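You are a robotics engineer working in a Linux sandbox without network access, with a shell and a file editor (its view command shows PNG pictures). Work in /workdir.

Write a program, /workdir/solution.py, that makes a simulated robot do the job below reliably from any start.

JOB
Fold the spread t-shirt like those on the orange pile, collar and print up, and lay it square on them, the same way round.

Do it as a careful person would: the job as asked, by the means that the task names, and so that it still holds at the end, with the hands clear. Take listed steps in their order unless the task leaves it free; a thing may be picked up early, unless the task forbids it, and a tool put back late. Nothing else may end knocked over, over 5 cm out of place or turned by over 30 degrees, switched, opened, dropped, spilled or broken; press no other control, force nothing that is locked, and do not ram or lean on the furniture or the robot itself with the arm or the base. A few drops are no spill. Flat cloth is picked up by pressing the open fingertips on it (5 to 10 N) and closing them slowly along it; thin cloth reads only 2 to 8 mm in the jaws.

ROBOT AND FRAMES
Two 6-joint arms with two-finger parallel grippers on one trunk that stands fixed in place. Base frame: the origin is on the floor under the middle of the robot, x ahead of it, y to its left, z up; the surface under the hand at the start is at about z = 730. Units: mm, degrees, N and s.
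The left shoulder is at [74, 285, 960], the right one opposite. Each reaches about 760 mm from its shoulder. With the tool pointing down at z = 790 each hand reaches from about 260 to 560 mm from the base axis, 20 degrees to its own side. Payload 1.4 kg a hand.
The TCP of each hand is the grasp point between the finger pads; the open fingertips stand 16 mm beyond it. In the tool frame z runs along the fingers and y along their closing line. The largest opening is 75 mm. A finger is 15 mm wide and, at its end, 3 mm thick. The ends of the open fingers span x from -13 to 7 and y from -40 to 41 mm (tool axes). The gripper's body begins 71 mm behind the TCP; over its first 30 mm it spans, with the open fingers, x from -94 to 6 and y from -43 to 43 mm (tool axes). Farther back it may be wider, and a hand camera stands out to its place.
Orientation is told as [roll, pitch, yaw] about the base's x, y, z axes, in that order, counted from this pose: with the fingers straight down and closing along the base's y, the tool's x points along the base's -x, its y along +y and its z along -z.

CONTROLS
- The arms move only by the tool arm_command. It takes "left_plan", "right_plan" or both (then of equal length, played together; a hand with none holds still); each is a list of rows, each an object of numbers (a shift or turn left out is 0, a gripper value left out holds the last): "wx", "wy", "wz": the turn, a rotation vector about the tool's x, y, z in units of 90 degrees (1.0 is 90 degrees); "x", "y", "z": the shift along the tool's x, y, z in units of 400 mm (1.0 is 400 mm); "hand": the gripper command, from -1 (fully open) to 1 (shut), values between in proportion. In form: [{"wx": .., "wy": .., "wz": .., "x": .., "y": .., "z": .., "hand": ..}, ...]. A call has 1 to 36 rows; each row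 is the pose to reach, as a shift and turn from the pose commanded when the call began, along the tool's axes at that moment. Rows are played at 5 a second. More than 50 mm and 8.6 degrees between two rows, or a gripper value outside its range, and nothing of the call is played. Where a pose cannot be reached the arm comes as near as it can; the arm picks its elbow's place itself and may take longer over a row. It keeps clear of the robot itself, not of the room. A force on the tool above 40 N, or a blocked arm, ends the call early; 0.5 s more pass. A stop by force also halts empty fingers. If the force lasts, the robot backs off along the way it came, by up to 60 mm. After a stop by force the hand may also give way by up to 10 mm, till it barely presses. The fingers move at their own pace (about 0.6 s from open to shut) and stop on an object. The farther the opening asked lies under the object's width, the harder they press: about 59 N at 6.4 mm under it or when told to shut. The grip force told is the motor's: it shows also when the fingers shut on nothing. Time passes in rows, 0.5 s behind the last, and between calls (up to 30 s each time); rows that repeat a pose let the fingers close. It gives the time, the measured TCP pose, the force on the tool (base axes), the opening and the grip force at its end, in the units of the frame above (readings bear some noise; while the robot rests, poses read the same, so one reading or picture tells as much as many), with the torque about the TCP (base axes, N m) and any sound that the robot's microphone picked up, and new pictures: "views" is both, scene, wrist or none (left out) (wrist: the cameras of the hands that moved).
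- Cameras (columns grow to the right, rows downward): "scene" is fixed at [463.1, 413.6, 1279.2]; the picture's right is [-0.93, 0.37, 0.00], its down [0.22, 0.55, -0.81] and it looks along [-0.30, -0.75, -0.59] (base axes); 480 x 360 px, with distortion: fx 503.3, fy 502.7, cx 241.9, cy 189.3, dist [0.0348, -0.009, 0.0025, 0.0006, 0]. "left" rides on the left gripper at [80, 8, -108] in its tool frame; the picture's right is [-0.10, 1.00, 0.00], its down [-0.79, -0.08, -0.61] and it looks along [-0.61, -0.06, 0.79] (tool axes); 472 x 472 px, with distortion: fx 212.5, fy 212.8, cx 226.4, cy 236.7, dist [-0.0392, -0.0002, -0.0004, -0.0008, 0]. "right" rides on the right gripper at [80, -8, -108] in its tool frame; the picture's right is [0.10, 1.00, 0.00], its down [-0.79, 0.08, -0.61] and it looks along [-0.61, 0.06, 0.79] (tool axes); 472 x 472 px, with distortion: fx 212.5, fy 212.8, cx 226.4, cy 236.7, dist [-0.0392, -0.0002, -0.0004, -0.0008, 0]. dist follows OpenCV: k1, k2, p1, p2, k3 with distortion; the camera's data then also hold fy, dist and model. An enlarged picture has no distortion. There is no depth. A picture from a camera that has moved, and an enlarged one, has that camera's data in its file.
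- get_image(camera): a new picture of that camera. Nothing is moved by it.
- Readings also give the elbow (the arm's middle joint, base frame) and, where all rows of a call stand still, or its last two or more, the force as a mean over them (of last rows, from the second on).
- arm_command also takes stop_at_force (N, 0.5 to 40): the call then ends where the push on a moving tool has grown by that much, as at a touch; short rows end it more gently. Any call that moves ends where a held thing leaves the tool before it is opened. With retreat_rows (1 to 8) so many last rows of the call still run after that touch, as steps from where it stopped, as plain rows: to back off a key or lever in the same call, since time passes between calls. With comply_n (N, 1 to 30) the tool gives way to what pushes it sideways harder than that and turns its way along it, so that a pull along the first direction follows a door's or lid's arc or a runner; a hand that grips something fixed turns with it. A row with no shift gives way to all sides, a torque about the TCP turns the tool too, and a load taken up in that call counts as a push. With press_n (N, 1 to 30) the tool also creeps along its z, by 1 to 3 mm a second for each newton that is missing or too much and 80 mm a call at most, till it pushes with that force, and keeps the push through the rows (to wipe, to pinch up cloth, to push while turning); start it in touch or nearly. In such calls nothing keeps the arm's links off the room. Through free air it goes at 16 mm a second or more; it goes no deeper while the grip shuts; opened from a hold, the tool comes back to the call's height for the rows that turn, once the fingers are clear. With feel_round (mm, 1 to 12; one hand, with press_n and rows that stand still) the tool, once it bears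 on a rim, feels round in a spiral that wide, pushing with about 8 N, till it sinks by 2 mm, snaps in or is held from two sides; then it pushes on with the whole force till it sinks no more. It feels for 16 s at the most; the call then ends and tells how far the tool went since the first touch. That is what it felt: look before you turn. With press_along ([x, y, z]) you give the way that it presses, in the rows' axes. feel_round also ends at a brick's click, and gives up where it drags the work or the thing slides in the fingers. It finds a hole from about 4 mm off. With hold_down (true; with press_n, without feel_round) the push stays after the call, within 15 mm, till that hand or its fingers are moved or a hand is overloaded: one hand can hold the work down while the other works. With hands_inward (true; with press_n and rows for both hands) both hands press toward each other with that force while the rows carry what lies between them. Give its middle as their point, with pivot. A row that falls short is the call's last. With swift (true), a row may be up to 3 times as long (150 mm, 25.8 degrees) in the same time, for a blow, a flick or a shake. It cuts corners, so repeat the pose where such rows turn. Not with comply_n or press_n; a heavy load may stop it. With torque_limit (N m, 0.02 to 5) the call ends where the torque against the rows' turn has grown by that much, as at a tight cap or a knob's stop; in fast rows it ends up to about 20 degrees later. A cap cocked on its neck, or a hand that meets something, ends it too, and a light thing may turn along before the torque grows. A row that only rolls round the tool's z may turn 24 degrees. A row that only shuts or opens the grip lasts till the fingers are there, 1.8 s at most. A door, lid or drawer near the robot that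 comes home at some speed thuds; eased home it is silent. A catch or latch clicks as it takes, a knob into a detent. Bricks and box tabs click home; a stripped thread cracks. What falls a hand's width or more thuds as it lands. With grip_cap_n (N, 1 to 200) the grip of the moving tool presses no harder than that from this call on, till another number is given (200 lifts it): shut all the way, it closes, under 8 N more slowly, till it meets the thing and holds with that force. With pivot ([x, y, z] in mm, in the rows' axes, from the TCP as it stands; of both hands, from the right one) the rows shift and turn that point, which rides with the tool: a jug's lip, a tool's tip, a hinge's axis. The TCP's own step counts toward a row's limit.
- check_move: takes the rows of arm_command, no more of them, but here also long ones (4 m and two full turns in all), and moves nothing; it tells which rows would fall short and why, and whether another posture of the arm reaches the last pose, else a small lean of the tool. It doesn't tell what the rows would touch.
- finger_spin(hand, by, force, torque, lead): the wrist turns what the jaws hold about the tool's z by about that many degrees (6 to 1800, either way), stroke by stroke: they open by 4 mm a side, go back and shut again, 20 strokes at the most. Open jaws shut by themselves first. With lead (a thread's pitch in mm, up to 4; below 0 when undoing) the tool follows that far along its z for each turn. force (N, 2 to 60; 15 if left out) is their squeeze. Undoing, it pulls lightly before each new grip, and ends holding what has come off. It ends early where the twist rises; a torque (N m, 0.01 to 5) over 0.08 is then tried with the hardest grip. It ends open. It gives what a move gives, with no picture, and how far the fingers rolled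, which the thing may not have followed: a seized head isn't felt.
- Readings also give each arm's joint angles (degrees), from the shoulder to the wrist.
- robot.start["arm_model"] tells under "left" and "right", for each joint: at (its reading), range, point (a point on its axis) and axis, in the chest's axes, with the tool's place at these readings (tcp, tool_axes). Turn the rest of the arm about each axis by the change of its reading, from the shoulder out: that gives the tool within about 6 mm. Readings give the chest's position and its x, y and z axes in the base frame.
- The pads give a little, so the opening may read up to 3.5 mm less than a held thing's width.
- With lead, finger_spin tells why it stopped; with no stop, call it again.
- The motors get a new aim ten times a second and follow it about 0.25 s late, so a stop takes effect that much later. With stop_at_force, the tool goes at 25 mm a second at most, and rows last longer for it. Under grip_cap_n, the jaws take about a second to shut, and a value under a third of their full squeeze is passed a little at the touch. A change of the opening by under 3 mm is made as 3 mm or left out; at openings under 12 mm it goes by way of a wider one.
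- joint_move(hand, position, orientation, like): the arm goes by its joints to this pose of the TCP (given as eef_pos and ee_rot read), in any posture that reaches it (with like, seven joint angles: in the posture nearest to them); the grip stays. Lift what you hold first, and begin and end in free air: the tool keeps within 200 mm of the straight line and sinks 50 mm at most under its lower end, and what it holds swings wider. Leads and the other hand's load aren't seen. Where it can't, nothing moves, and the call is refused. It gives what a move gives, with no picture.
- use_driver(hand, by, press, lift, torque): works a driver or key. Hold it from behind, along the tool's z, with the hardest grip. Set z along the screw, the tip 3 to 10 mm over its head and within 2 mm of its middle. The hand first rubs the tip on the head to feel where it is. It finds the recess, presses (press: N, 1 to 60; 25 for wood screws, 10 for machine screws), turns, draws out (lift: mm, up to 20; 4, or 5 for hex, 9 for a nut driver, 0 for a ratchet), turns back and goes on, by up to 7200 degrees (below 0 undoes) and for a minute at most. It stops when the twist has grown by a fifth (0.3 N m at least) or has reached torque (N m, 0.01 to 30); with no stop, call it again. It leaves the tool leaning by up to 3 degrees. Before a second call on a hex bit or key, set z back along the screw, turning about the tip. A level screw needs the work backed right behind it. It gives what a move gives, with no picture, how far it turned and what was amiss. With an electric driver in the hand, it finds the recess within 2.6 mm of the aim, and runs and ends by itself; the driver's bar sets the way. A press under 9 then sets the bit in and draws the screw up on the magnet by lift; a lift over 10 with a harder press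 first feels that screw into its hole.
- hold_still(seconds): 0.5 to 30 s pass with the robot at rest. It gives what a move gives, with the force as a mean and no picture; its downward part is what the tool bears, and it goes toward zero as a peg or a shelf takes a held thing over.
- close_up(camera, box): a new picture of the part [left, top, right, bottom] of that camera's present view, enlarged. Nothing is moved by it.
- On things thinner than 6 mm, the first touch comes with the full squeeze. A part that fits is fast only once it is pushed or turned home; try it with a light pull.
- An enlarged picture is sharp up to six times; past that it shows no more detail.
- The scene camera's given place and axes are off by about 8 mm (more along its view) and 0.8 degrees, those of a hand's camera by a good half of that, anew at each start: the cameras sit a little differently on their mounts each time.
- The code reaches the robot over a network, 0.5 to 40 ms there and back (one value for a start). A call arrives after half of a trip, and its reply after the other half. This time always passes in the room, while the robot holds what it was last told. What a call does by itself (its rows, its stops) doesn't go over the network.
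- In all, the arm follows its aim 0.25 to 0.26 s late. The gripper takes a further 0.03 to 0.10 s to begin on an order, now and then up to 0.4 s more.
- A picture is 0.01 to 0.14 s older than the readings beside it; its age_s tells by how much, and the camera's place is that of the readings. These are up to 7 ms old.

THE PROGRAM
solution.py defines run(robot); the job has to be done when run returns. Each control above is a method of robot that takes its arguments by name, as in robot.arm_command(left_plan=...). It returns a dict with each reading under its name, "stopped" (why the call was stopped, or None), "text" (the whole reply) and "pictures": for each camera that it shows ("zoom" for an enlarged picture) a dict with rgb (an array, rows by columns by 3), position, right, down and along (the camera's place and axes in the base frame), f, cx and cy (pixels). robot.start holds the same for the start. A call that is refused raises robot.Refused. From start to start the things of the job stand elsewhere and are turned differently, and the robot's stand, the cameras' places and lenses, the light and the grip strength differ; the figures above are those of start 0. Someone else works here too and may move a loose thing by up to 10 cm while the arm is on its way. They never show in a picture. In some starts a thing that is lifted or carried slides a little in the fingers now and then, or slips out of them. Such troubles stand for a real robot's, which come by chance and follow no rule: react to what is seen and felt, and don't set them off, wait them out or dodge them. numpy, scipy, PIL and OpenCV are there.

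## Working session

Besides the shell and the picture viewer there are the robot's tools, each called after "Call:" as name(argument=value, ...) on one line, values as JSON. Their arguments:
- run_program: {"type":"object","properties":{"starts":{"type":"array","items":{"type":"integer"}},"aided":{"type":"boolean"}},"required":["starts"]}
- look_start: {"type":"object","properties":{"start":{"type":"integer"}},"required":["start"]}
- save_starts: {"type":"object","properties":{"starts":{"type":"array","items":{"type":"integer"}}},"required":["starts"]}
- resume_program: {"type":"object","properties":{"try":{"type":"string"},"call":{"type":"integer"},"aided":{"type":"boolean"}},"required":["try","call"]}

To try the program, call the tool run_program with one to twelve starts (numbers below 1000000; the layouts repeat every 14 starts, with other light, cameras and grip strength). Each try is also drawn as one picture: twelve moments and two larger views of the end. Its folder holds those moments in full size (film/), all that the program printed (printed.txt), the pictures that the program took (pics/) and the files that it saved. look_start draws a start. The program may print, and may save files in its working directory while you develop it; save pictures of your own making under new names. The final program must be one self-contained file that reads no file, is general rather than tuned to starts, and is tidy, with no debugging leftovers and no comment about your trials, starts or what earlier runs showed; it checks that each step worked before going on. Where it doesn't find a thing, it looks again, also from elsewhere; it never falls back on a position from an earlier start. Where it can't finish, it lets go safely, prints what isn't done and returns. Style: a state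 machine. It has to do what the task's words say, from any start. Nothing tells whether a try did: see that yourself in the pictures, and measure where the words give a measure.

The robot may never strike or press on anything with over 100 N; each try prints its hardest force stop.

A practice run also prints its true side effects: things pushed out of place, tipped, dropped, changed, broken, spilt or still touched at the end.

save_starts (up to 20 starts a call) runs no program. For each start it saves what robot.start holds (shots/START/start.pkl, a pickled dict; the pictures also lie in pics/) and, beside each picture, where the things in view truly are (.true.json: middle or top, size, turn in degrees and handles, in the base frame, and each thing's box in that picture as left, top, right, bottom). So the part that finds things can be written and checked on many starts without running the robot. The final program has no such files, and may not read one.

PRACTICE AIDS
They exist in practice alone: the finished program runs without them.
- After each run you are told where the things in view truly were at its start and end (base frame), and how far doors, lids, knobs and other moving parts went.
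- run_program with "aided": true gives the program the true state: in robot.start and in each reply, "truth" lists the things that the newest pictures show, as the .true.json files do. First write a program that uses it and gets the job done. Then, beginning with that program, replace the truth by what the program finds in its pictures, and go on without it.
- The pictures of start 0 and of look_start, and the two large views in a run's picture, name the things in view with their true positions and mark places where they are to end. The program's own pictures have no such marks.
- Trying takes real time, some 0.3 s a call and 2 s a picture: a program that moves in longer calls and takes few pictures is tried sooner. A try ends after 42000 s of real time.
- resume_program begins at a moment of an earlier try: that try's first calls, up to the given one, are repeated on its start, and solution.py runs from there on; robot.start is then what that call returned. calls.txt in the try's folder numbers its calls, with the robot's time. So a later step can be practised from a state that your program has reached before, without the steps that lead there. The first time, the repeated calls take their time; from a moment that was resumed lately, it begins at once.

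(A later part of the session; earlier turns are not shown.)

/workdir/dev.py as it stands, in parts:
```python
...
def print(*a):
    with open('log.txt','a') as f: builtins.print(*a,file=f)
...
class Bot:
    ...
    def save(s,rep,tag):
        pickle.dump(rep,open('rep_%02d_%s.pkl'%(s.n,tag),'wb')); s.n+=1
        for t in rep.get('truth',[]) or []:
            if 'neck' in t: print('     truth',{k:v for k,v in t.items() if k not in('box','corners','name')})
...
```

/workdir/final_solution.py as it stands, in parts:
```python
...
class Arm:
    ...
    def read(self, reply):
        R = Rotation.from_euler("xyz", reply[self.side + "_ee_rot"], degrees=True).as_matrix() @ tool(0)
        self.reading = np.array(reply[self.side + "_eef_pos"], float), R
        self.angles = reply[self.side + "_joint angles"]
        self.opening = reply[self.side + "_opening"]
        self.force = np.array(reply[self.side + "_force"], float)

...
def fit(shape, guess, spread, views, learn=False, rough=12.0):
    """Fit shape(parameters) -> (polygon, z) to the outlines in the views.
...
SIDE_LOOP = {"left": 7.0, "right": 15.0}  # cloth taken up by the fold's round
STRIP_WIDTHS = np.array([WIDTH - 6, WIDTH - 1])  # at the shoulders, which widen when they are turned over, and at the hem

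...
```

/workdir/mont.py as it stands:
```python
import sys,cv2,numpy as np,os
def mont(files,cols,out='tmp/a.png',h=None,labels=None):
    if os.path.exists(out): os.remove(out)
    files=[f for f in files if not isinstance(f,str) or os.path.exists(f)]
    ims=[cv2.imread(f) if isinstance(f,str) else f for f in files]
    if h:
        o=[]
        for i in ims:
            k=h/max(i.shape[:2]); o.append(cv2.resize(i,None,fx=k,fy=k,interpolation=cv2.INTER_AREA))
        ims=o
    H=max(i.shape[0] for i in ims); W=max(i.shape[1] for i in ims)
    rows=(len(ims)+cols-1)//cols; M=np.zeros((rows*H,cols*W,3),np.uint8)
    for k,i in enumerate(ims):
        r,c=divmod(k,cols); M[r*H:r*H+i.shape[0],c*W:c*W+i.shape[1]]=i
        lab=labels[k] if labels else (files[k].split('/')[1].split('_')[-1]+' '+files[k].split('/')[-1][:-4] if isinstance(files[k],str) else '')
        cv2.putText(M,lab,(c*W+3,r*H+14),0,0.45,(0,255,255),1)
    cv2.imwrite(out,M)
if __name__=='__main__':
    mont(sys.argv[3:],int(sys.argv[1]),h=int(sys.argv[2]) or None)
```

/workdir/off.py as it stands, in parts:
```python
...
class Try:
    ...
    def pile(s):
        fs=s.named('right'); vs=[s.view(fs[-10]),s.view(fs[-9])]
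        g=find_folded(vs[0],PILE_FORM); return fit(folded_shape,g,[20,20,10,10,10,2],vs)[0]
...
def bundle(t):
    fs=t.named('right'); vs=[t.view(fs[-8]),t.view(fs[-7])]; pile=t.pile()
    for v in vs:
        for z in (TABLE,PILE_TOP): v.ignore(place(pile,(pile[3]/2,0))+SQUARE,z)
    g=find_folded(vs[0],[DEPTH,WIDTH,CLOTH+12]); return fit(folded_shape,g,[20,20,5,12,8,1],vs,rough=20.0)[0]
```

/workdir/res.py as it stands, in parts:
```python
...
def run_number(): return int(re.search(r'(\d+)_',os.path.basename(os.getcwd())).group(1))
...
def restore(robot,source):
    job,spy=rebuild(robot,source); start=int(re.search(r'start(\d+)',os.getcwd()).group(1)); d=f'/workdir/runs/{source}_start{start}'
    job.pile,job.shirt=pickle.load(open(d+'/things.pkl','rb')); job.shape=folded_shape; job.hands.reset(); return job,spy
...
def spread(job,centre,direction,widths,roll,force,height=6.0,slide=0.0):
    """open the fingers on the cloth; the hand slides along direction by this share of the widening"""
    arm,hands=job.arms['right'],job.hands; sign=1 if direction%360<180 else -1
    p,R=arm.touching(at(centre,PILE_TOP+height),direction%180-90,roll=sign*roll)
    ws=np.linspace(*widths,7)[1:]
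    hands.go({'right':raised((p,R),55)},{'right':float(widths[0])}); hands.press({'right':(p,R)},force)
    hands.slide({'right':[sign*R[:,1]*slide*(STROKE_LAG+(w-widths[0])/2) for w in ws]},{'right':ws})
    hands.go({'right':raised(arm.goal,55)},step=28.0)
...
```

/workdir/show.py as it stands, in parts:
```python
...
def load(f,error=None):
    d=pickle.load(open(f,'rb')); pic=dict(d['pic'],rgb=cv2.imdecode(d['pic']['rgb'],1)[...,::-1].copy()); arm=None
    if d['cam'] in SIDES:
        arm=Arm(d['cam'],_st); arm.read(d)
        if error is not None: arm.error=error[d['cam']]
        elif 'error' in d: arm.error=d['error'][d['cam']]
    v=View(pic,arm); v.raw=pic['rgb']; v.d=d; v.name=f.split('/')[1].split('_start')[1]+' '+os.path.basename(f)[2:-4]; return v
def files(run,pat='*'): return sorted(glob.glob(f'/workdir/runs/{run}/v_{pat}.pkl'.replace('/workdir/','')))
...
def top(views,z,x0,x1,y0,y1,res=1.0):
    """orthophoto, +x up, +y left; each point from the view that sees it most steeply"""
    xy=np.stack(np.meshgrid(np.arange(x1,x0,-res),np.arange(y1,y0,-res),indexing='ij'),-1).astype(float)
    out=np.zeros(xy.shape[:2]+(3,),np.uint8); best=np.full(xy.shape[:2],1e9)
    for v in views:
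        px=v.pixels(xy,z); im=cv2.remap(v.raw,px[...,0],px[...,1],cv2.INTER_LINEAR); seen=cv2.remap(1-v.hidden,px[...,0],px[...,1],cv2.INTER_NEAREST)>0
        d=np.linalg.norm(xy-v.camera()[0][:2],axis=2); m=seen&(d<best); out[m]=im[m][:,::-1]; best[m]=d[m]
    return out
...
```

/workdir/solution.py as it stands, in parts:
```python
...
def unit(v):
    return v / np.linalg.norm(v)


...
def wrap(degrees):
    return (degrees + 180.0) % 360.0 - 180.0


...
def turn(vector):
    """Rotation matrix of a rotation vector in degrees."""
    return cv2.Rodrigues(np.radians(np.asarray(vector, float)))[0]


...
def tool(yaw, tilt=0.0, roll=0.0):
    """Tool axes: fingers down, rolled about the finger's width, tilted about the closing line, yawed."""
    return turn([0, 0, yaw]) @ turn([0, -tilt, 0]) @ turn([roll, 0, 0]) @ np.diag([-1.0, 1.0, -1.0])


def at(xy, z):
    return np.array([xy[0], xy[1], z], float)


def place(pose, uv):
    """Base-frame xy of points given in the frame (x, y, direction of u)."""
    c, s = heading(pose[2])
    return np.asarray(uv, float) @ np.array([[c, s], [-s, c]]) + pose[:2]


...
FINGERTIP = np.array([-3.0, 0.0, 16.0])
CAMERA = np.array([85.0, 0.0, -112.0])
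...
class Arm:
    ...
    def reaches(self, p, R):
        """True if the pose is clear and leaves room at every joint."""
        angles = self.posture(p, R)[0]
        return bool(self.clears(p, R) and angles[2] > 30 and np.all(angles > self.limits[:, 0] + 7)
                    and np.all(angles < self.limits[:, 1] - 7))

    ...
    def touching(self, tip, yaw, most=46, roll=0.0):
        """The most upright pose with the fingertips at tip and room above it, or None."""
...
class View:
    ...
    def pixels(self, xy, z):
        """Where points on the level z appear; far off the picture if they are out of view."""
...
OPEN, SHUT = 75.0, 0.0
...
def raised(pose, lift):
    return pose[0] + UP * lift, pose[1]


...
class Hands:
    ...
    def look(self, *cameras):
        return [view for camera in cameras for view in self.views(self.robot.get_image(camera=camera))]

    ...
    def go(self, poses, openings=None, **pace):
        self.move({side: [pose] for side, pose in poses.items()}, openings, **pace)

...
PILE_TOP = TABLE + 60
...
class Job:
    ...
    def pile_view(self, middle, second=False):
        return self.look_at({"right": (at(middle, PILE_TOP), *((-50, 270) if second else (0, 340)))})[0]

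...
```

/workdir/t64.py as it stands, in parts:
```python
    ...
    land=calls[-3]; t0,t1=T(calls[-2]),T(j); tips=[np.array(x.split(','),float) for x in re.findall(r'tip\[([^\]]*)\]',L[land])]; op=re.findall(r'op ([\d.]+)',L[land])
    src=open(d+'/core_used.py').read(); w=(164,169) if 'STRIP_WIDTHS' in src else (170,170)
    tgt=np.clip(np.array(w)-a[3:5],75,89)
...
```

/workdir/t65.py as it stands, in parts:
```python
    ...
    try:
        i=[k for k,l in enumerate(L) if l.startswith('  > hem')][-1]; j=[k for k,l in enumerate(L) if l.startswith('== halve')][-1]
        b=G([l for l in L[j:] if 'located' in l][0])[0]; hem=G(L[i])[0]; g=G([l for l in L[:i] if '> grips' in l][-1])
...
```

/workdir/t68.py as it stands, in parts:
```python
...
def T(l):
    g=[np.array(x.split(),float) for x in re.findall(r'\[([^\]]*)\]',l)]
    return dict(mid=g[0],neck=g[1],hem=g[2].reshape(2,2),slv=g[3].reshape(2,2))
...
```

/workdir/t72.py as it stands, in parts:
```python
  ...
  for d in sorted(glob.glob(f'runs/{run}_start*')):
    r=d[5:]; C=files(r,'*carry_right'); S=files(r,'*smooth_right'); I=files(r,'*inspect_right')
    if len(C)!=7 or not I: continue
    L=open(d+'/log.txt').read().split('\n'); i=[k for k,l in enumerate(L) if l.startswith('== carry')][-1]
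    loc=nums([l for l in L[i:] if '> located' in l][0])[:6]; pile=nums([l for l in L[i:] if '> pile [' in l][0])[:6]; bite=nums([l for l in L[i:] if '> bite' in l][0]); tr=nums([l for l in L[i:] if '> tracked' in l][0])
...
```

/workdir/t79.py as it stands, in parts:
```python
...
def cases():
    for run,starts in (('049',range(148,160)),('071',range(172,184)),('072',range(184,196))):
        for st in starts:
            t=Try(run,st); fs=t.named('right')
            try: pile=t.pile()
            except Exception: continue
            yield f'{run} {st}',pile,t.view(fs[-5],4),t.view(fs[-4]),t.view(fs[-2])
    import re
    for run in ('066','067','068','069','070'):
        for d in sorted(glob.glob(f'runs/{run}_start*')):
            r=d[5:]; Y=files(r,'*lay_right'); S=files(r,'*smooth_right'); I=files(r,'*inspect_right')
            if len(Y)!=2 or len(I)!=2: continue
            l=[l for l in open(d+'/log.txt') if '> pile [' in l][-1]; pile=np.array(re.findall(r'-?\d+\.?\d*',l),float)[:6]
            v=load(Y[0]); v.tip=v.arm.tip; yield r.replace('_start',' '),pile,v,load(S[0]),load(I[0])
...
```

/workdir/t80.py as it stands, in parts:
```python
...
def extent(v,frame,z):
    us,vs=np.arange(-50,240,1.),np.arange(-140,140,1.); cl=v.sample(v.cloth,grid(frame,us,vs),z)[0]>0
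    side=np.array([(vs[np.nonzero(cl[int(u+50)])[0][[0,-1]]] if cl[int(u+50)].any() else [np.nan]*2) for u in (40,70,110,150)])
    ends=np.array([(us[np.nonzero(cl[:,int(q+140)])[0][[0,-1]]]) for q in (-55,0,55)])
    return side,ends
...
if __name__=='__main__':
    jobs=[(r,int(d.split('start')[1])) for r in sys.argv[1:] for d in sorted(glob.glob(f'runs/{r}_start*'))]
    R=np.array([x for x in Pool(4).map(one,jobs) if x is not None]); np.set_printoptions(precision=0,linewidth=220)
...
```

```bash
cd /workdir && python - <<'E'
import numpy as np
R=np.load('tmp/t80.npy')
for r in R:
    f=lambda a:' '.join('%4.0f'%x for x in a)
    print('%d'%r[0],'|',f(r[1:5]),'| W',f([r[1]+r[3],r[2]+r[4]]),'| b',f(r[5:9]),'| laid',f(r[12:16]),'| fin',f(r[16:20]),'| L',f(r[20:23]),'|',f(r[23:25]))
W=np.c_[R[:,1]+R[:,3],R[:,2]+R[:,4],R[:,5:9].mean(1),R[:,12:16].mean(1),R[:,16:20].mean(1),R[:,24]-R[:,23]]
np.set_printoptions(precision=2,suppress=True); print(W.mean(0),W.std(0)); print(np.corrcoef(W.T))
E
```

```text
172 |   85   80   75   86 | W  160  166 | b  177  178  181  179 | laid  178  180  177  174 | fin  180  185  181  177 | L  184  187  178 | -101   86
173 |   85   81   77   87 | W  162  169 | b  183  175  169  158 | laid  177  177  170  164 | fin  180  177  173  166 | L  189  182  178 |  -92   88
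174 |   89   81   76   94 | W  165  175 | b  179  183  172  177 | laid  179  180  175  168 | fin  179  181  177  169 | L  178  174  179 |  -89   93
175 |   89   88   75   88 | W  165  176 | b  182  182  182  167 | laid  173  174  173  171 | fin  179  179  177  176 | L  176  176  171 |  -93   89
176 |   92   84   70   85 | W  162  170 | b  178  176  178  180 | laid  166  166  164  167 | fin  171  169  169  172 | L  179  180  178 |  -88   89
177 |   84   84   85   91 | W  168  175 | b  190  192  193  190 | laid  186  187  187  179 | fin  188  190  187  183 | L  181  180  172 |  -99   91
178 |   92   83   86   72 | W  178  155 | b  157  163  163  174 | laid  178  179  179  176 | fin  191  191  190  182 | L  184  190  185 | -104   89
179 |   84   82   93   89 | W  177  170 | b  176  190  181  193 | laid  181  181  174  167 | fin  185  188  182  174 | L  182  183  180 | -103   86
180 |   89   88   73   75 | W  162  162 | b  173  174  179  185 | laid  169  173  175  176 | fin  158  176  177  179 | L  185  183  180 |  -91   88
181 |   93   89   62   78 | W  155  167 | b  162  163  161  160 | laid  157  160  158  157 | fin  161  165  164  159 | L  187  186  180 |  -80   86
182 |   89   83   75   75 | W  164  158 | b  193  185  187  187 | laid  190  186  178  175 | fin  195  190  185  176 | L  179  176  180 | -102   93
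183 |   79   85   93   93 | W  173  179 | b  186  191  189  188 | laid  181  184  184  185 | fin  187  190  189  187 | L  170  172  168 |  -98   92
184 |   86   94   75   78 | W  161  171 | b  171  178  178  176 | laid  173  179  171  170 | fin  177  180  175  173 | L  174  178  172 |  -94   87
185 |   83   89   69   88 | W  153  177 | b  168  166  160  160 | laid  182  183  177  167 | fin  185  190  182  170 | L  158  189  177 |  -82  109
186 |   86   87   61   78 | W  147  165 | b  159  163  163  160 | laid  167  166  164  157 | fin  178  176  167  162 | L  190  186  181 |  -87   91
187 |   84   80   86   89 | W  170  169 | b  190  204  196  185 | laid  194  193  184  172 | fin  199  198  189  178 | L  172  171  182 | -104   99
188 |   86   89   81   88 | W  167  177 | b  182  187  185  184 | laid  180  189  187  180 | fin  177  193  190  183 | L  177  176  173 |  -98   95
189 |   89   92   77   87 | W  166  179 | b  195  193  191  195 | laid  192  189  182  177 | fin  191  194  185  178 | L  181  176  174 |  -93  101
190 |   96   82   72   77 | W  167  159 | b  182  185  182  182 | laid  172  177  180  175 | fin  178  190  187  180 | L  183  181  176 | -104   86
191 |   87   81   80   94 | W  167  175 | b  182  186  185  185 | laid  187  188  181  172 | fin  184  193  186  176 | L  182  184  173 |  -92  107
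192 |   85   83   87   82 | W  172  165 | b  185  185  184  178 | laid  177  180  174  173 | fin  181  184  180  179 | L  178  181  181 | -107   88
193 |   90   71   86   94 | W  176  165 | b  203  194  193  154 | laid  202  193  181  171 | fin  206  196  187  173 | L  193  186  172 | -100  106
194 |   85   87   86   88 | W  171  175 | b  183  192  186  184 | laid  185  186  182  181 | fin  189  193  189  187 | L  189  184  176 | -105   98
195 |   94   86   83   76 | W  177  162 | b  189  180  183  168 | laid  188  179  176  171 | fin  182  183  179  172 | L  179  179  180 |  -94   97
196 |   94   86   69   85 | W  163  170 | b  192  188  179  179 | laid  185  184  176  168 | fin  189  188  183  175 | L  189  188  181 |  -99   90
197 |   84   83   91   89 | W  175  172 | b  184  186  185  156 | laid  185  189  182  175 | fin  194  195  187  178 | L  190  184  173 | -101   98
198 |   86   86   69   82 | W  154  168 | b  174  176  176  175 | laid  171  174  170  164 | fin  181  182  176  167 | L  173  175  171 |  -93   91
199 |   87   81   80   83 | W  167  165 | b  184  176  184  185 | laid  175  174  174  171 | fin  176  178  176  173 | L  186  179  185 | -102   84
200 |   86   88   63   82 | W  150  170 | b  174  171  171  173 | laid  174  174  169  170 | fin  172  176  176  172 | L  185  179  176 |  -90   89
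201 |   85   81   84   86 | W  169  167 | b  187  188  184  183 | laid  180  182  179  175 | fin  184  187  183  178 | L  176  171  179 |  -98   91
202 |   86   91   77   92 | W  163  183 | b  192  192  195  193 | laid  183  186  180  177 | fin  189  190  184  181 | L  175  176  174 |  -91  106
203 |   82   88   97   91 | W  179  179 | b  199  197  195  176 | laid  185  184  186  186 | fin  191  190  192  189 | L  173  175  173 |  -91  105
204 |   85   84   82   94 | W  166  178 | b  182  186  188  183 | laid  185  186  183  175 | fin  186  189  183  177 | L  181  179  176 | -100   89
205 |   86   83   83   80 | W  170  162 | b  191  183  182  179 | laid  186  183  179  174 | fin  191  191  185  177 | L  176  178  178 |  -97   95
206 |   88   79   85   87 | W  173  166 | b  194  185  187  195 | laid  170  172  173  174 | fin  176  179  177  177 | L  180  182  179 |  -98   89
207 |   87   82   90   89 | W  176  171 | b  171  199  196  202 | laid  173  190  186  186 | fin  176  197  193  190 | L  172  171  175 |  -96  101
[166.41 169.76 181.33 177.52 181.71 189.39] [7.88 6.49 8.8  6.56 6.76 8.3 ]
[[ 1.   -0.04  0.59  0.63  0.66  0.64]
 [-0.04  1.    0.34  0.32  0.22  0.15]
 [ 0.59  0.34  1.    0.73  0.66  0.63]
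 [ 0.63  0.32  0.73  1.    0.95  0.88]
 [ 0.66  0.22  0.66  0.95  1.    0.92]
 [ 0.64  0.15  0.63  0.88  0.92  1.  ]]
```

```bash
cd /workdir; python t64.py 070 069; cat show.py; ls runs/070_start148 | tr '\n' ' '
```

```text
070_start148 neck drag  25 slv-neck  25 ->  44 z 749.0 746.0 op 2.0 3.8 target [76. 86.] err [-3. -1.] first [ 4. -3.] W [165. 165.]
070_start149 neck drag   0 slv-neck  23 ->  45 z 746.0 747.0 op 2.5 2.2 target [76. 89.] err [ 9. -0.] first [-2. -2.] W [170. 166.]
070_start150 neck drag  13 slv-neck  22 ->  41 z 745.0 748.0 op 3.6 3.6 target [82. 84.] err [6. 1.] first [ 7. -5.] W [176. 165.]
070_start151 neck drag   0 slv-neck  19 ->  64 z 747.0 747.0 op 2.6 3.5 target [79. 89.] err [-12.   7.] first [0. 6.] W [153. 182.]
070_start153 neck drag   2 slv-neck  27 ->  52 z 747.0 749.0 op 2.1 3.4 target [79. 79.] err [0. 2.] first [ 5. -2.] W [169. 170.]
070_start155 neck drag  19 slv-neck  14 ->  39 z 747.0 748.0 op 3.0 3.0 target [82. 87.] err [2. 3.] first [ 3. -1.] W [168. 171.]
070_start156 neck drag   0 slv-neck  16 ->  48 z 745.0 748.0 op 2.7 2.4 target [81. 85.] err [-6. -4.] first [-2. -3.] W [156. 162.]
070_start157 neck drag   0 slv-neck  18 ->  54 z 749.0 746.0 op 2.0 2.8 target [80. 82.] err [-4. 13.] first [ 2. -2.] W [163. 180.]
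070_start158 neck drag   0 slv-neck  32 ->  48 z 748.0 745.0 op 1.8 2.4 target [80. 75.] err [-10.  11.] first [ 4. -8.] W [158. 178.]
070_start161 neck drag   0 slv-neck   2 ->  32 z 746.0 750.0 op 2.6 3.3 target [85. 75.] err [4. 9.] first [ 3. -4.] W [171. 178.]
070_start166 neck drag   0 slv-neck  19 ->  42 z 748.0 751.0 op 2.0 3.0 target [81. 85.] err [-4. 10.] first [-1.  2.] W [159. 181.]
070_start168 neck drag  34 slv-neck  30 ->  49 z 746.0 747.0 op 2.3 2.3 target [75. 89.] err [-15.  -0.] first [ 3. -0.] W [152. 169.]
069_start148 neck drag  25 slv-neck  12 ->  51 z 748.0 747.0 op 2.7 2.3 target [78. 86.] err [-5.  4.] first [4. 1.] W [163. 174.]
069_start149 neck drag   0 slv-neck  21 ->  55 z 745.0 746.0 op 3.2 2.9 target [75. 86.] err [ 7. -6.] first [-0. -6.] W [173. 158.]
069_start150 neck drag   0 slv-neck   4 ->  26 z 746.0 750.0 op 3.6 3.3 target [82. 85.] err [11. -1.] first [ 7. -5.] W [182. 163.]
069_start151 neck drag   0 slv-neck   1 ->  23 z 747.0 752.0 op 2.9 2.6 target [86. 87.] err [9. 7.] first [ 0. -4.] W [174. 172.]
069_start152 neck drag   9 slv-neck  23 ->  44 z 746.0 749.0 op 2.0 3.5 target [75. 87.] err [-3.  6.] first [-0.  1.] W [162. 176.]
069_start153 neck drag  39 slv-neck  37 ->  37 z 748.0 748.0 op 2.7 4.2 target [79. 79.] err [3. 6.] first [ 5. -5.] W [172. 170.]
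069_start154 neck drag  35 slv-neck  22 ->  19 z 745.0 750.0 op 2.2 2.2 target [78. 87.] err [ 0. 10.] first [ 2. -2.] W [167. 177.]
069_start155 neck drag   3 slv-neck  15 ->  36 z 746.0 749.0 op 2.4 2.2 target [81. 88.] err [5. 8.] first [ 1. -4.] W [170. 174.]
069_start156 neck drag  20 slv-neck  27 ->  44 z 745.0 749.0 op 3.6 4.2 target [85. 75.] err [-10.  -2.] first [-1.  2.] W [153. 172.]
069_start157 neck drag  24 slv-neck  19 ->  47 z 747.0 747.0 op 2.0 3.8 target [82. 81.] err [-3. 17.] first [ 3. -5.] W [164. 182.]
069_start158 neck drag   0 slv-neck  24 ->  54 z 748.0 741.0 op 2.0 2.7 target [80. 75.] err [-11.  15.] first [-0. -4.] W [153. 186.]
069_start159 neck drag   0 slv-neck  23 ->  51 z 747.0 747.0 op 2.5 2.7 target [76. 84.] err [-4.  1.] first [2. 6.] W [162. 177.]
[ 10.  -1.   5. 165. 173. 748.] [13.  7.  6.  8.  7.  2.]
[[ 1.   -0.19 -0.02 -0.07 -0.08  0.03]
 [-0.19  1.   -0.22  0.95 -0.48  0.48]
 [-0.02 -0.22  1.   -0.19  0.88 -0.16]
 [-0.07  0.95 -0.19  1.   -0.48  0.43]
 [-0.08 -0.48  0.88 -0.48  1.   -0.18]
 [ 0.03  0.48 -0.16  0.43 -0.18  1.  ]]
import pickle,glob,sys,os,cv2,numpy as np
from core import *
from mont import mont
np.set_printoptions(precision=1,suppress=True,linewidth=200)
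_st=pickle.load(open('/workdir/shots/0/start.pkl','rb'))
def load(f,error=None):
    d=pickle.load(open(f,'rb')); pic=dict(d['pic'],rgb=cv2.imdecode(d['pic']['rgb'],1)[...,::-1].copy()); arm=None
    if d['cam'] in SIDES:
        arm=Arm(d['cam'],_st); arm.read(d)
        if error is not None: arm.error=error[d['cam']]
        elif 'error' in d: arm.error=d['error'][d['cam']]
    v=View(pic,arm); v.raw=pic['rgb']; v.d=d; v.name=f.split('/')[1].split('_start')[1]+' '+os.path.basename(f)[2:-4]; return v
def files(run,pat='*'): return sorted(glob.glob(f'/workdir/runs/{run}/v_{pat}.pkl'.replace('/workdir/','')))
def draw(v,shapes=(),edges=True):
    im=v.raw[...,::-1].copy()
    if edges and len(v.edge):
        for p in v.pixels(v.ground(v.edge,733),733): cv2.circle(im,(int(round(p[0])),int(round(p[1]))),1,(0,255,0),-1)
    for poly,z in shapes:
        pts=np.vstack([np.linspace(a,b,12) for a,b in zip(poly,np.roll(poly,-1,0))]); px=v.pixels(pts,z)
        for a,b in zip(px[:-1],px[1:]):
            if a[0]!=-9 and b[0]!=-9: cv2.line(im,tuple(np.round(a).astype(int).tolist()),tuple(np.round(b).astype(int).tolist()),(255,255,0),1)
    return im
def top(views,z,x0,x1,y0,y1,res=1.0):
    """orthophoto, +x up, +y left; each point from the view that sees it most steeply"""
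    xy=np.stack(np.meshgrid(np.arange(x1,x0,-res),np.arange(y1,y0,-res),indexing='ij'),-1).astype(float)
    out=np.zeros(xy.shape[:2]+(3,),np.uint8); best=np.full(xy.shape[:2],1e9)
    for v in views:
        px=v.pixels(xy,z); im=cv2.remap(v.raw,px[...,0],px[...,1],cv2.INTER_LINEAR); seen=cv2.remap(1-v.hidden,px[...,0],px[...,1],cv2.INTER_NEAREST)>0
        d=np.linalg.norm(xy-v.camera()[0][:2],axis=2); m=seen&(d<best); out[m]=im[m][:,::-1]; best[m]=d[m]
    return out
if __name__=='__main__':
    vs=[load(f) for a in sys.argv[3:] for f in files(*a.split(':'))]
    mont([v.raw[...,::-1] for v in vs],int(sys.argv[1]),h=int(sys.argv[2]) or None,labels=[v.name for v in vs])
calls.txt core_used.py film film.png log.txt pics printed.txt solution.py state_01_survey.pkl state_02_shift.pkl state_03_shift.pkl state_04_shift.pkl state_05_flip.pkl state_06_side.pkl state_07_halve.pkl state_08_carry.pkl state_09_lay.pkl state_10_smooth.pkl state_11_inspect.pkl trace.pkl v_000_start_scene.pkl v_001_start_right.pkl v_002_start_left.pkl v_003_survey_left.pkl v_004_survey_right.pkl v_005_survey_scene.pkl v_006_survey_left.pkl v_007_survey_right.pkl v_008_survey_left.pkl v_009_survey_right.pkl v_010_survey_right.pkl v_011_survey_right.pkl v_012_shift_left.pkl v_013_shift_right.pkl v_014_shift_scene.pkl v_015_shift_left.pkl v_016_shift_right.pkl v_017_shift_scene.pkl v_018_shift_left.pkl v_019_shift_right.pkl v_020_shift_scene.pkl v_021_flip_left.pkl v_022_flip_right.pkl v_023_flip_left.pkl v_024_flip_right.pkl v_025_flip_left.pkl v_026_flip_right.pkl v_027_flip_scene.pkl v_028_flip_left.pkl v_029_flip_right.pkl v_030_flip_scene.pkl v_031_side_left.pkl v_032_side_right.pkl v_033_side_scene.pkl v_034_side_left.pkl v_035_side_right.pkl v_036_side_left.pkl v_037_side_right.pkl v_038_side_left.pkl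 v_039_side_right.pkl v_040_side_left.pkl v_041_side_right.pkl v_042_side_scene.pkl v_043_halve_left.pkl v_044_halve_right.pkl v_045_halve_scene.pkl v_046_halve_left.pkl v_047_halve_left.pkl v_048_halve_left.pkl v_049_halve_right.pkl v_050_halve_right.pkl v_051_halve_right.pkl v_052_halve_left.pkl v_053_halve_left.pkl v_054_halve_right.pkl v_055_halve_scene.pkl v_056_carry_right.pkl v_057_carry_right.pkl v_058_carry_right.pkl v_059_carry_right.pkl v_060_carry_right.pkl v_061_carry_right.pkl v_062_carry_right.pkl v_063_lay_right.pkl v_064_lay_right.pkl v_065_lay_scene.pkl v_066_smooth_right.pkl v_067_smooth_right.pkl v_068_inspect_right.pkl v_069_inspect_right.pkl v_070_inspect_scene.pkl 
```

```bash
cd /workdir && cat > t81.py <<'E'
# side fold just before release (both hand cameras) and the strip afterwards: t81.py RUN starts
from show import *
run=sys.argv[1]; ims=[];lab=[]
for s in sys.argv[2:]:
    d=f'{run}_start{s}'
    l,r=load(files(d,'*side_left')[-1]),load(files(d,'*side_right')[-1])
    H=[load(files(d,'*halve_left')[0]),load(files(d,'*halve_right')[0])]
    ims+=[l.raw[:330,...,::-1],r.raw[:330,...,::-1],np.ascontiguousarray(np.rot90(top(H,737,260,560,-180,320,1.5),0))]; lab+=[s+' left',s+' right','strip']
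mont(ims,3,h=290,labels=lab)
E
python t81.py 070 149 151 158 168
```

```text
(no output)
```

View /workdir/tmp/a.png

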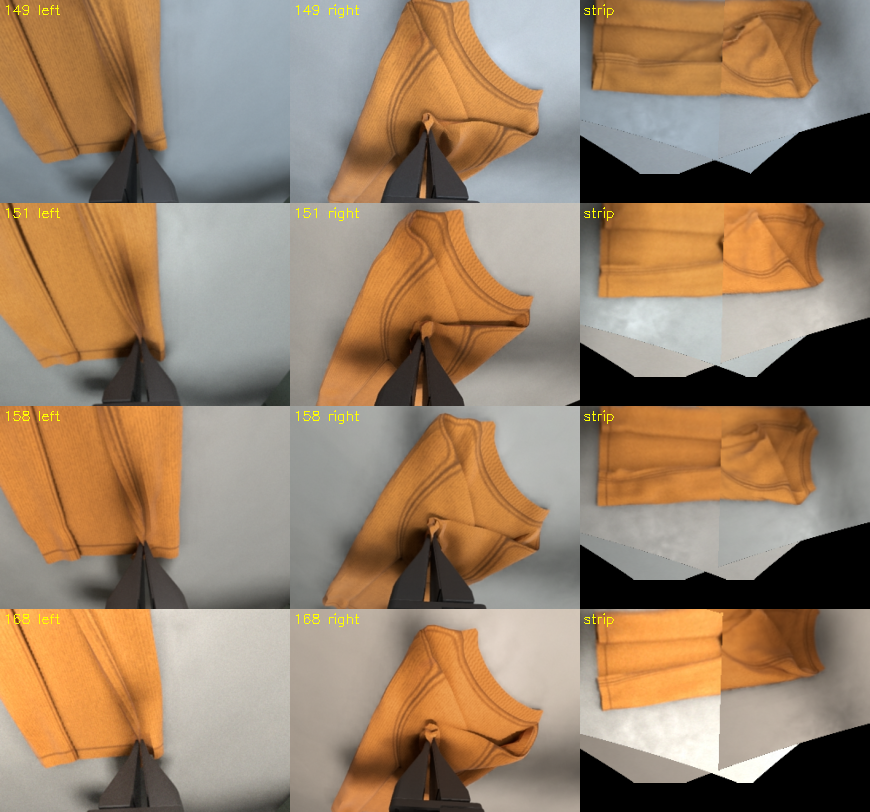

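```bash
cd /workdir && cat > t82.py <<'E'
# strip fit just before the side release vs. later widths (aided runs)
import re
from show import *
from multiprocessing import Pool
from t80 import extent
def G(l): return [np.array(x.replace(',',' ').split(),float) for x in re.findall(r'\[([^\]]*)\]',l)]
def one(d):
  try:
    L=open(d+'/log.txt').read().split('\n'); r=d[5:]
    i=[k for k,l in enumerate(L) if l.startswith('== side')][-1]; j=[k for k,l in enumerate(L) if k>i and l.startswith('== halve')][0]
    a=G([l for l in L[i:j] if 'located' in l][0])[0]; b=G([l for l in L[j:] if 'located' in l][0])[0]
    src=open(d+'/core_used.py').read(); w=(164,169) if 'STRIP_WIDTHS' in src else (170,170)
    tgt=np.clip(np.array(w)-a[3:5],75,89)
    l,rr=load(files(r,'*side_left')[-1]),load(files(r,'*side_right')[-1])
    g=np.r_[a,tgt]
    fl=fit(strip_shape,g,[20,10,4,3,3,15,15],[l],rough=20.0); fr=fit(strip_shape,g,[20,10,4,3,3,15,15],[rr],rough=20.0); fb=fit(strip_shape,g,[20,10,4,3,3,15,15],[l,rr],rough=20.0)
    k=[k for k,l in enumerate(L) if l.startswith('== carry')][-1]; c=G([l for l in L[k:] if 'located' in l][0])[0]
    C=files(r,'*carry_right'); sb,eb=extent(load(C[2]),c[:3],745)
    p=G([l for l in L[k:] if 'pile' in l and '>' in l][0])[0]
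    sf,ef=extent(load(files(r,'*inspect_right')[-2]),p[:3],808)
    W=lambda s:(s[3:5]+s[5:7])
    return np.r_[int(r[:3]),int(r.split('start')[1]),W(g),W(fl[0]),W(fr[0]),W(fb[0]),W(b),np.diff(sb).ravel(),np.diff(sf).ravel(),fb[2]*100,fb[0][0]-a[0],b[0]-a[0]]
  except Exception as e: print(d,repr(e))
if __name__=='__main__':
    ds=[d for r in sys.argv[1:] for d in sorted(glob.glob(f'runs/{r}_start*'))]
    R=np.array([x for x in Pool(2).map(one,ds) if x is not None]); np.save('tmp/t82.npy',R)
    f=lambda a:' '.join('%4.0f'%x for x in a)
    print('run st | target | left | right | both | strip | bundle | final | agree | drag')
    for r in list(R)+[R.mean(0),R.std(0)]: print(' |'.join(f(r[a:b]) for a,b in ((0,2),(2,4),(4,6),(6,8),(8,10),(10,12),(12,16),(16,20),(20,22),(22,24))))
    np.set_printoptions(precision=2); print(np.corrcoef(np.c_[R[:,4:12],R[:,12:15].mean(1),R[:,16:19].mean(1),R[:,19]].T))
E
python t82.py 068 069 070
```

```text
run st | target | left | right | both | strip | bundle | final | agree | drag
  68  160 | 164  169 | 186  173 | 173  177 | 174  175 | 167  176 | 180  173  176  187 | 186  188  184  176 |  93   97 | -13   -7
  68  161 | 164  169 | 179  174 | 185  160 | 181  180 | 170  180 | 186  186  182  174 | 191  188  184  177 |  91  100 |  -6  -11
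  68  162 | 170  167 | 193  169 | 181  173 | 180  175 | 177  169 | 183  188  187  189 | 181  184  186  181 |  95  100 | -10   22
  68  163 | 164  169 | 188  155 | 181  164 | 183  160 | 169  169 | 174  183  182  182 | 186  188  184  176 |  90  100 | -15  -14
  68  164 | 164  169 | 159  163 | 203  167 | 199  163 | 182  168 | 173  188  186  185 | 193  190  193  184 |  85   96 |  -8   24
  68  165 | 164  169 | 173  174 | 183  165 | 180  176 | 169  173 | 185  187  182  179 | 187  192  186  177 | 100  100 | -14    0
  68  166 | 164  169 | 156  167 | 180  173 | 172  168 | 163  173 | 183  182  183  185 | 185  185  179  173 |  94   90 | -12  -13
  68  167 | 165  169 | 164  170 | 172  181 | 171  175 | 164  171 | 181  181  178  177 | 175  181  176  173 |  99  100 | -14   21
  68  168 | 164  169 | 154  170 | 181  158 | 177  172 | 158  174 | 180  183  185  184 | 184  184  177  174 |  87   96 | -14   19
  68  169 | 164  169 | 197  164 | 169  185 | 174  167 | 165  177 | 176  186  183  187 | 177  186  184  180 |  97   96 | -15  -10
  68  170 | 164  169 | 176  169 | 168  164 | 161  172 | 154  167 | 169  179  175  175 | 172  178  176  171 |  97   97 | -15   19
  68  171 | 164  169 | 166  165 | 163  185 | 164  167 | 168  170 | 189  188  180  154 | 177  182  180  175 |  94  100 | -17   -4
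  69  148 | 164  169 | 166  174 | 179  151 | 170  174 | 163  174 | 187  183  181  168 | 183  190  186  176 |  68  100 | -11   13
  69  149 | 166  169 | 185  154 | 177  164 | 177  159 | 173  158 | 181  192  189  174 | 171  187  179  177 |  95   99 | -12   -9
  69  150 | 164  169 | 187  150 | 185  172 | 189  154 | 182  163 | 188  190  192  166 | 200  200  189  182 | 100   99 | -10   -7
  69  151 | 164  169 | 184  173 | 187  171 | 186  176 | 174  172 | 190  184  188  163 | 190  190  190  187 |  99   99 |  -4   -6
  69  152 | 166  169 | 168  174 | 188  157 | 183  174 | 162  176 | 185  183  183  186 | 191  188  180  175 |  97  100 | -12   -5
  69  153 | 164  169 | 186  167 | 179  173 | 177  175 | 172  170 | 187  196  198  191 | 192  195  194  188 |  97  100 | -13   30
  69  154 | 164  169 | 176  170 | 184  176 | 178  178 | 167  177 | 172  188  192  194 | 194  189  187  180 | 100   98 | -12   19
  69  155 | 164  169 | 172  176 | 185  168 | 179  180 | 170  174 | 177  171  183  158 | 174  175  176  178 |  98  100 |  -6   -5
  69  156 | 164  173 | 136  175 | 173  167 | 161  170 | 153  172 | 181  189  181  173 | 168  185  179  173 |  61   89 | -22    3
  69  157 | 164  169 | 184  175 | 168  177 | 168  176 | 164  182 | 195  195  193  187 | 192  190  189  173 |  90  100 | -18   16
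  69  158 | 164  174 | 162  178 | 167  173 | 166  180 | 153  186 | 173  177  179  181 | 188  184  177  170 |  98   99 | -23  -19
  69  159 | 164  169 | 191  170 | 183  152 | 177  172 | 162  177 | 188  187  183  163 | 183  183  182  177 |  97   99 | -12  -11
  70  148 | 164  169 | 162  165 | 179  149 | 173  169 | 165  165 | 180  184  186  187 | 182  181  182  180 |  93   99 | -15   10
  70  149 | 164  169 | 164  169 | 181  163 | 180  169 | 170  166 | 184  189  188  184 | 180  191  188  180 |  88  100 | -12  -12
  70  150 | 164  169 | 190  153 | 185  159 | 188  157 | 176  165 | 194  187  188  184 | 167  195  188  184 | 100  100 | -15    2
  70  151 | 164  169 | 182  175 | 160  189 | 162  181 | 153  182 | 181  181  184  172 | 176  188  183  178 | 100   87 | -16  -16
  70  153 | 164  169 | 155  172 | 193  160 | 181  174 | 169  170 | 209  198  187  163 | 201  201  195  181 |  97   94 | -13  -12
  70  155 | 164  169 | 159  165 | 180  168 | 177  168 | 168  171 | 185  182  189  198 | 175  182  182  178 |  95  100 | -14    7
  70  156 | 164  169 | 164  161 | 171  157 | 167  164 | 156  162 | 172  172  172  161 | 175  179  174  171 |  95  100 | -16  -12
  70  157 | 164  169 | 173  173 | 176  158 | 170  173 | 163  180 | 185  182  183  182 | 193  192  183  174 |  92  100 | -16   -9
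  70  158 | 164  175 | 156  178 | 171  168 | 159  185 | 158  178 | 187  181  180  180 | 200  196  181  171 |  98   89 | -21  -24
  70  161 | 164  172 | 173  178 | 176  192 | 176  183 | 171  178 | 187  189  189  168 | 194  190  183  180 |  97   97 |  -7  -10
  70  166 | 164  169 | 180  166 | 162  197 | 165  171 | 159  181 | 175  183  186  192 | 192  192  184  187 |  94   99 | -13  -14
  70  168 | 164  169 | 131  170 | 173  170 | 165  173 | 152  169 | 181  188  190  183 | 182  194  186  179 |  81   92 | -13   17
  69  158 | 164  169 | 172  169 | 178  169 | 175  172 | 166  173 | 183  185  185  178 | 184  188  184  178 |  93   97 | -13   -0
   1    7 |   1    2 |  15    7 |   9   11 |   9    7 |   8    6 |   8    6    5   11 |   9    6    5    5 |   8    4 |   4   14
[[ 1.   -0.32 -0.02  0.19  0.33 -0.14  0.46  0.06  0.09  0.1   0.35]
 [-0.32  1.   -0.18  0.12 -0.41  0.93 -0.46  0.72 -0.08  0.05 -0.3 ]
 [-0.02 -0.18  1.   -0.53  0.87 -0.22  0.65 -0.32  0.32  0.38  0.38]
 [ 0.19  0.12 -0.53  1.   -0.25  0.22 -0.02  0.37 -0.01  0.07  0.22]
 [ 0.33 -0.41  0.87 -0.25  1.   -0.39  0.85 -0.32  0.32  0.37  0.56]
 [-0.14  0.93 -0.22  0.22 -0.39  1.   -0.4   0.72 -0.07  0.09 -0.19]
 [ 0.46 -0.46  0.65 -0.02  0.85 -0.4   1.   -0.4   0.45  0.38  0.6 ]
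 [ 0.06  0.72 -0.32  0.37 -0.32  0.72 -0.4   1.   -0.1   0.18 -0.19]
 [ 0.09 -0.08  0.32 -0.01  0.32 -0.07  0.45 -0.1   1.    0.63  0.5 ]
 [ 0.1   0.05  0.38  0.07  0.37  0.09  0.38  0.18  0.63  1.    0.48]
 [ 0.35 -0.3   0.38  0.22  0.56 -0.19  0.6  -0.19  0.5   0.48  1.  ]]
```

```bash
cd /workdir; cat tmp/sol_res.py; cat t77.py; tail -12 runs/093_start206/calls.txt | cut -c1-160; sed -n 1,60p wrap.py; python - <<'E'
from off import *
for st in (206,204,200,199):
    t=Try('093',st); p,b=t.pile(),bundle(t); pickle.dump((p,b),open(t.d+'/things.pkl','wb')); print(st,p,b)
E
```

```text
import sys; sys.path.insert(0,'/workdir')
import res
V={91:dict(pats=[(70,-1,4,-3)]),92:dict(pats=[(50,-1,4,-3,40.0)],neck=False)}
def run(robot): res.pat_variant(robot,'072',**V[res.run_number()])
# laid views of resumed carries: t77.py DIR...
from show import *
import re
ims=[];lab=[]
for d in sys.argv[1:]:
    R=files(d,'*_right'); v=load(R[-2]); T=v.d['truth']; L=open(f'runs/{d}/log.txt').read().split('\n')
    st=d.split('start')[1]; pile=pickle.load(open(glob.glob(f'runs/07[12]_start{st}/things.pkl')[0],'rb'))[0]; c=place(pile,(pile[3]/2,0)); r=.85
    im=top([v],816,c[0]-135,c[0]+135,c[1]-130,c[1]+130,r); P=folded_shape(pile)[0]
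    cv2.polylines(im,[np.c_[(c[1]+130-P[:,1])/r,(c[0]+135-P[:,0])/r].astype(np.int32)],True,(255,255,0))
    ims.append(np.vstack([im,cv2.resize(load(R[-1]).raw[:260,90:370,::-1],(im.shape[1],284))])); lab.append(d)
    print(d,[l for l in L if '> laid' in l][-1],[l for l in L if 'T mid' in l][-1].strip(),[l for l in L if '> bite' in l])
mont(ims,min(len(ims),5),labels=lab)
147 183.1 s arm_command
148 183.8 s arm_command
149 184.7 s arm_command
150 185.4 s arm_command
151 186.1 s arm_command
152 187.8 s arm_command
153 188.8 s arm_command
154 191.7 s arm_command
155 191.7 s get_image
156 194.2 s arm_command
157 194.2 s get_image
158 196.4 s arm_command
"""Development wrapper: logs, pickles and variants around core.py."""
import os, pickle, time, traceback, glob, re, shutil
import numpy as np, cv2
import core
np.set_printoptions(precision=1,suppress=True,linewidth=200)
def log(*a):
    with open('log.txt','a') as f: print(*[round(float(x),2) if isinstance(x,float) else x for x in a],file=f)
class Spy:
    def __init__(s,robot): s.r=robot; s.start=robot.start; s.Refused=robot.Refused; s.job=None; s.state='start'; s.n=0; s.k=0; s.trace=[]; s.t0=time.time(); s.last=robot.start; s.keep(robot.start)
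    def keep(s,rep):
        for name,pic in (rep.get('pictures') or {}).items():
            d={k:v for k,v in rep.items() if k not in('pictures','text','arm_model')}; d['cam']=name
            d['pic']=dict(pic,rgb=cv2.imencode('.png',pic['rgb'][...,::-1])[1])
            if s.job: d['error']={h:a.error.copy() for h,a in s.job.arms.items()}
            pickle.dump(d,open('v_%03d_%s_%s.pkl'%(s.k,s.state,name),'wb')); s.k+=1
        for t in rep.get('truth') or []:
            if 'neck' in t:
                now=np.r_[t['centre'],t['top_z'],t['neck'],np.ravel([c[:2] for c in t['own_corners']])].astype(int)
                if np.abs(now-s.__dict__.get('tr',0)).max()>2: s.tr=now; log('      T mid',now[:3],'top',now[3],'neck',now[4:7],'hem',now[7:11],'slv',now[11:])
                break
    def __getattr__(s,name):
        f=getattr(s.r,name)
        def call(**kw):
            s.n+=1
            try: rep=f(**kw)
            except s.Refused as e: log('REFUSED',name,e); raise
            if name=='get_image': pass
            elif name=='check_move': log('  check',rep['text'][:200]); return rep
            elif name=='joint_move': log('  joint_move',kw['hand'],rep['stopped'])
            else:
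                out=[]
                for h in core.SIDES:
                    if h+'_plan' in kw:
                        a=s.job.arms[h]; r=kw[h+'_plan'][-1]; p,R=a.told
                        told=(p+R@np.array([r['x'],r['y'],r['z']])*400,R@core.turn(np.array([r['wx'],r['wy'],r['wz']])*90))
                        a.read(rep); s.trace.append(dict(n=s.n,state=s.state,side=h,told=told,before=a.told,reading=a.reading,goal=a.goal,pose=a.pose,F=rep[h+'_force'],M=rep[h+'_wrist_torque'],press='press_n' in kw,rows=len(kw[h+'_plan']),op=rep[h+'_opening'],stop=rep['stopped']))
                        out.append('%s tip%s err%s told%s F%s op %.1f/%.0f'%(h[0],a.tip.round().astype(int).tolist(),(a.pose[0]-a.goal[0]).round().astype(int).tolist(),(told[0]-a.reading[0]).round().astype(int).tolist(),np.round(rep[h+'_force']).astype(int).tolist(),rep[h+'_opening'],rep[h+'_grip_force']))
                log('  #%d t%.1f r%d %s%s'%(s.n,rep['time_s'],time.time()-s.t0,'P ' if 'press_n' in kw else '',' | '.join(out).replace(', ',',')),'STOP '+rep['stopped'] if rep['stopped'] else '')
                pickle.dump(s.trace,open('trace.pkl','wb'))
            s.last={**{k:v for k,v in s.last.items() if k not in('pictures','truth')},**rep}; s.keep(s.last)
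            return rep
        return call
SOURCE='*'
def key(rep): return '%.1f_%.1f_%.1f'%(rep['time_s'],rep['left_eef_pos'][0],rep['right_eef_pos'][0])
def main(robot,vary=None,until=None):
    start=int(re.search(r'start(\d+)',os.getcwd()).group(1)); shutil.copy(core.__file__,'core_used.py')
    if vary: log('variant',vary(start))
    core.Job.note=lambda self,*a: log('  >',*a); core.Job.note_look=lambda self,*c: self.hands.look(*c)
    spy=Spy(robot); state='survey'
    if robot.start['time_s']>1:
        saved=[pickle.load(open(f,'rb')) for f in glob.glob('/workdir/runs/%s_start%d/state_*.pkl'%(SOURCE,start))]
        t,state,blob=min(saved,key=lambda d:abs(d[0]-robot.start['time_s'])); job=pickle.loads(blob); job.hands.robot=spy; log('resumed',t,robot.start['time_s'],state)
    else: job=core.Job(spy)
    spy.job=job; n=0
    try:
        while state and state!=until and n<40:
            log('==',state,'after call',spy.n); spy.state=state; n+=1
            job.hands.robot=None; pickle.dump((spy.last['time_s'],state,pickle.dumps(job)),open('state_%02d_%s.pkl'%(n,state),'wb')); job.hands.robot=spy
            state=job.step(state) if hasattr(job,'step') else getattr(job,state)()
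    except Exception as e:
206 [ 466.1 -511.4 -179.1  190.   164.2  785.9] [486.7 126.9 -81.2 190.7 186.1 745.6]
204 [ 454.2 -427.  -179.8  190.9  163.4  786.1] [445.6 121.7 -83.  193.2 183.6 745.5]
200 [ 392.9 -482.5 -180.7  188.7  163.6  785.7] [457.8 121.3 -85.  183.9 168.9 745.3]
199 [ 502.3 -329.6 -180.6  188.9  160.6  785.9] [479.4 137.8 -70.2 191.5 182.3 745.3]
```

```bash
cd /workdir && cat >> res.py <<'E'
def corner_views(job,spy,name):
    arm=job.arms['right']; c=at(place(job.pile,(50,60)),PILE_TOP+20)
    for k,(yaw,tilt) in enumerate(((110,20),(0,0))):
        for t in range(tilt,-40,-5):
            R=tool(yaw)@turn([0,-t,0]); p=c-R@(unit(np.array([-0.45,0,1.]))*(260 if k==0 else 300)+CAMERA)
            if arm.reaches(p,R) and (p+R@FINGERTIP)[2]>PILE_TOP+55: break
        else: W.log('no view',yaw); continue
        job.hands.go({'right':(p,R)},{'right':OPEN},rest=1); v=job.hands.look('right')[0]; q=v.pixels(c[None,:2],c[2])[0]; r=85
        box=[int(np.clip(q[0]-r,0,472-2*r)),int(np.clip(q[1]-r,0,472-2*r))]; box+=[box[0]+2*r,box[1]+2*r]
        cv2.imwrite(f'z_{name}_{k}.png',spy.r.close_up(camera='right',box=box)['pictures']['zoom']['rgb'][...,::-1])
def sweep(job,a,b,height,yaw,opening=0.0,roll=0.0):
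    """the fingertips go from a to b (pile frame) at this height over the pile"""
    arm,hands=job.arms['right'],job.hands; h=np.broadcast_to(height,2)
    A,B=(arm.touching(at(place(job.pile,uv),PILE_TOP+z),wrap(job.pile[2]+yaw),roll=roll) for uv,z in zip((a,b),h))
    hands.go({'right':raised(A,60)},{'right':opening}); hands.go({'right':A},step=25.0); hands.go({'right':B},step=12.0); hands.go({'right':raised(B,60)},step=28.0)
def ridge_variant(robot,source,steps):
    job,spy=restore(robot,source); spy.state='smooth'; job.pile_view(job.pile_middle); corner_views(job,spy,'0')
    for k,(kind,*a) in enumerate(steps):
        W.log('STEP',kind,a)
        if kind=='spread': spread(job,place(job.pile,a[0]),job.pile[2]+a[1],*a[2:])
        elif kind=='sweep': sweep(job,*a)
        job.pile_view(job.pile_middle); corner_views(job,spy,str(k+1))
E
cat > tmp/sol_res.py <<'E'
import sys; sys.path.insert(0,'/workdir')
import res
V={94:[('spread',(45,42),90,(15,75),4,5,6.0,1.0),('sweep',(40,30),(35,125),22,180)]}
def run(robot): res.ridge_variant(robot,'093',V[res.run_number()])
E
cp tmp/sol_res.py solution.py
cat > t83.py <<'E'
import sys,glob,cv2
from mont import mont
ims=[];lab=[]
for d in sys.argv[1:]:
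    d=glob.glob(f'runs/{d}_*')[0]; fs=sorted(glob.glob(d+'/z_*.png'))
    ims+=[cv2.resize(cv2.imread(f),(330,330),interpolation=cv2.INTER_AREA) for f in fs]; lab+=[d[5:8]+f.split('z_')[1][:-4] for f in fs]
    print(d); print('\n'.join(l for l in open(d+'/log.txt').read().split('\n') if 'T mid' in l or 'STEP' in l or 'no view' in l))
mont(ims,4,labels=lab)
E
```

```text
(no output)
```

Call:
resume_program(try="093_start206", call=157, aided=true)

```text
start 206: the program ran to its end; ended at 215 s after 20 calls; force stops 0; side effects: none; picture: runs/094_start206/film.png
truly, at the start (base frame, mm): orange t-shirt middle [481.0, -89.0, 732.0], its own corners (two of the hem, then the upper outer ends) [[695.0, -227.0, 732.0], [677.0, 73.0, 732.0], [366.0, 134.0, 733.0], [394.0, -325.0, 733.0]], the middle of its top edge [301.0, -100.0, 732.0], 100% lying open; folded orange t-shirt middle [362.0, -521.0, 781.0], turned -90.0 degrees; folded orange t-shirt middle [368.0, -523.0, 760.0], turned -89.0 degrees; folded orange t-shirt middle [362.0, -518.0, 740.0], turned -91.0 degrees
truly, at the end (base frame, mm): orange t-shirt middle [361.0, -531.0, 803.0], its own corners (two of the hem, then the upper outer ends) [[449.0, -481.0, 802.0], [452.0, -551.0, 803.0], [398.0, -493.0, 803.0], [347.0, -489.0, 800.0]], the middle of its top edge [444.0, -578.0, 804.0], 29% lying open; folded orange t-shirt middle [362.0, -521.0, 781.0], turned -90.0 degrees; folded orange t-shirt middle [368.0, -523.0, 760.0], turned -89.0 degrees; folded orange t-shirt middle [362.0, -518.0, 740.0], turned -91.0 degrees
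```

```bash
cd /workdir && cp tmp/sol_093.py solution.py; python t83.py 094
```

```text
runs/094_start206
      T mid [ 356 -520  802] top 835 neck [ 438 -524  801] hem [ 449 -480  451 -543] slv [ 392 -486  346 -488]
no view 110
no view 0
STEP spread [(45, 42), 90, (15, 75), 4, 5, 6.0, 1.0]
      T mid [ 357 -520  802] top 828 neck [ 438 -524  800] hem [ 449 -480  451 -543] slv [ 392 -485  346 -488]
      T mid [ 357 -520  802] top 825 neck [ 439 -524  800] hem [ 449 -480  451 -544] slv [ 392 -486  346 -488]
no view 110
no view 0
STEP sweep [(40, 30), (35, 125), 22, 180]
      T mid [ 362 -533  804] top 847 neck [ 443 -585  805] hem [ 449 -481  450 -560] slv [ 399 -497  347 -489]
      T mid [ 361 -531  803] top 840 neck [ 444 -578  804] hem [ 449 -481  452 -551] slv [ 398 -493  347 -489]
no view 110
no view 0Traceback (most recent call last):
  File "/workdir/t83.py", line 8, in <module>
    mont(ims,4,labels=lab)
    ~~~~^^^^^^^^^^^^^^^^^^
  File "/workdir/mont.py", line 11, in mont
    H=max(i.shape[0] for i in ims); W=max(i.shape[1] for i in ims)
ValueError: max() iterable argument is empty
```

View /workdir/tmp/a.png

```text
The path /workdir/tmp/a.png does not exist. Please provide a valid path.
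```

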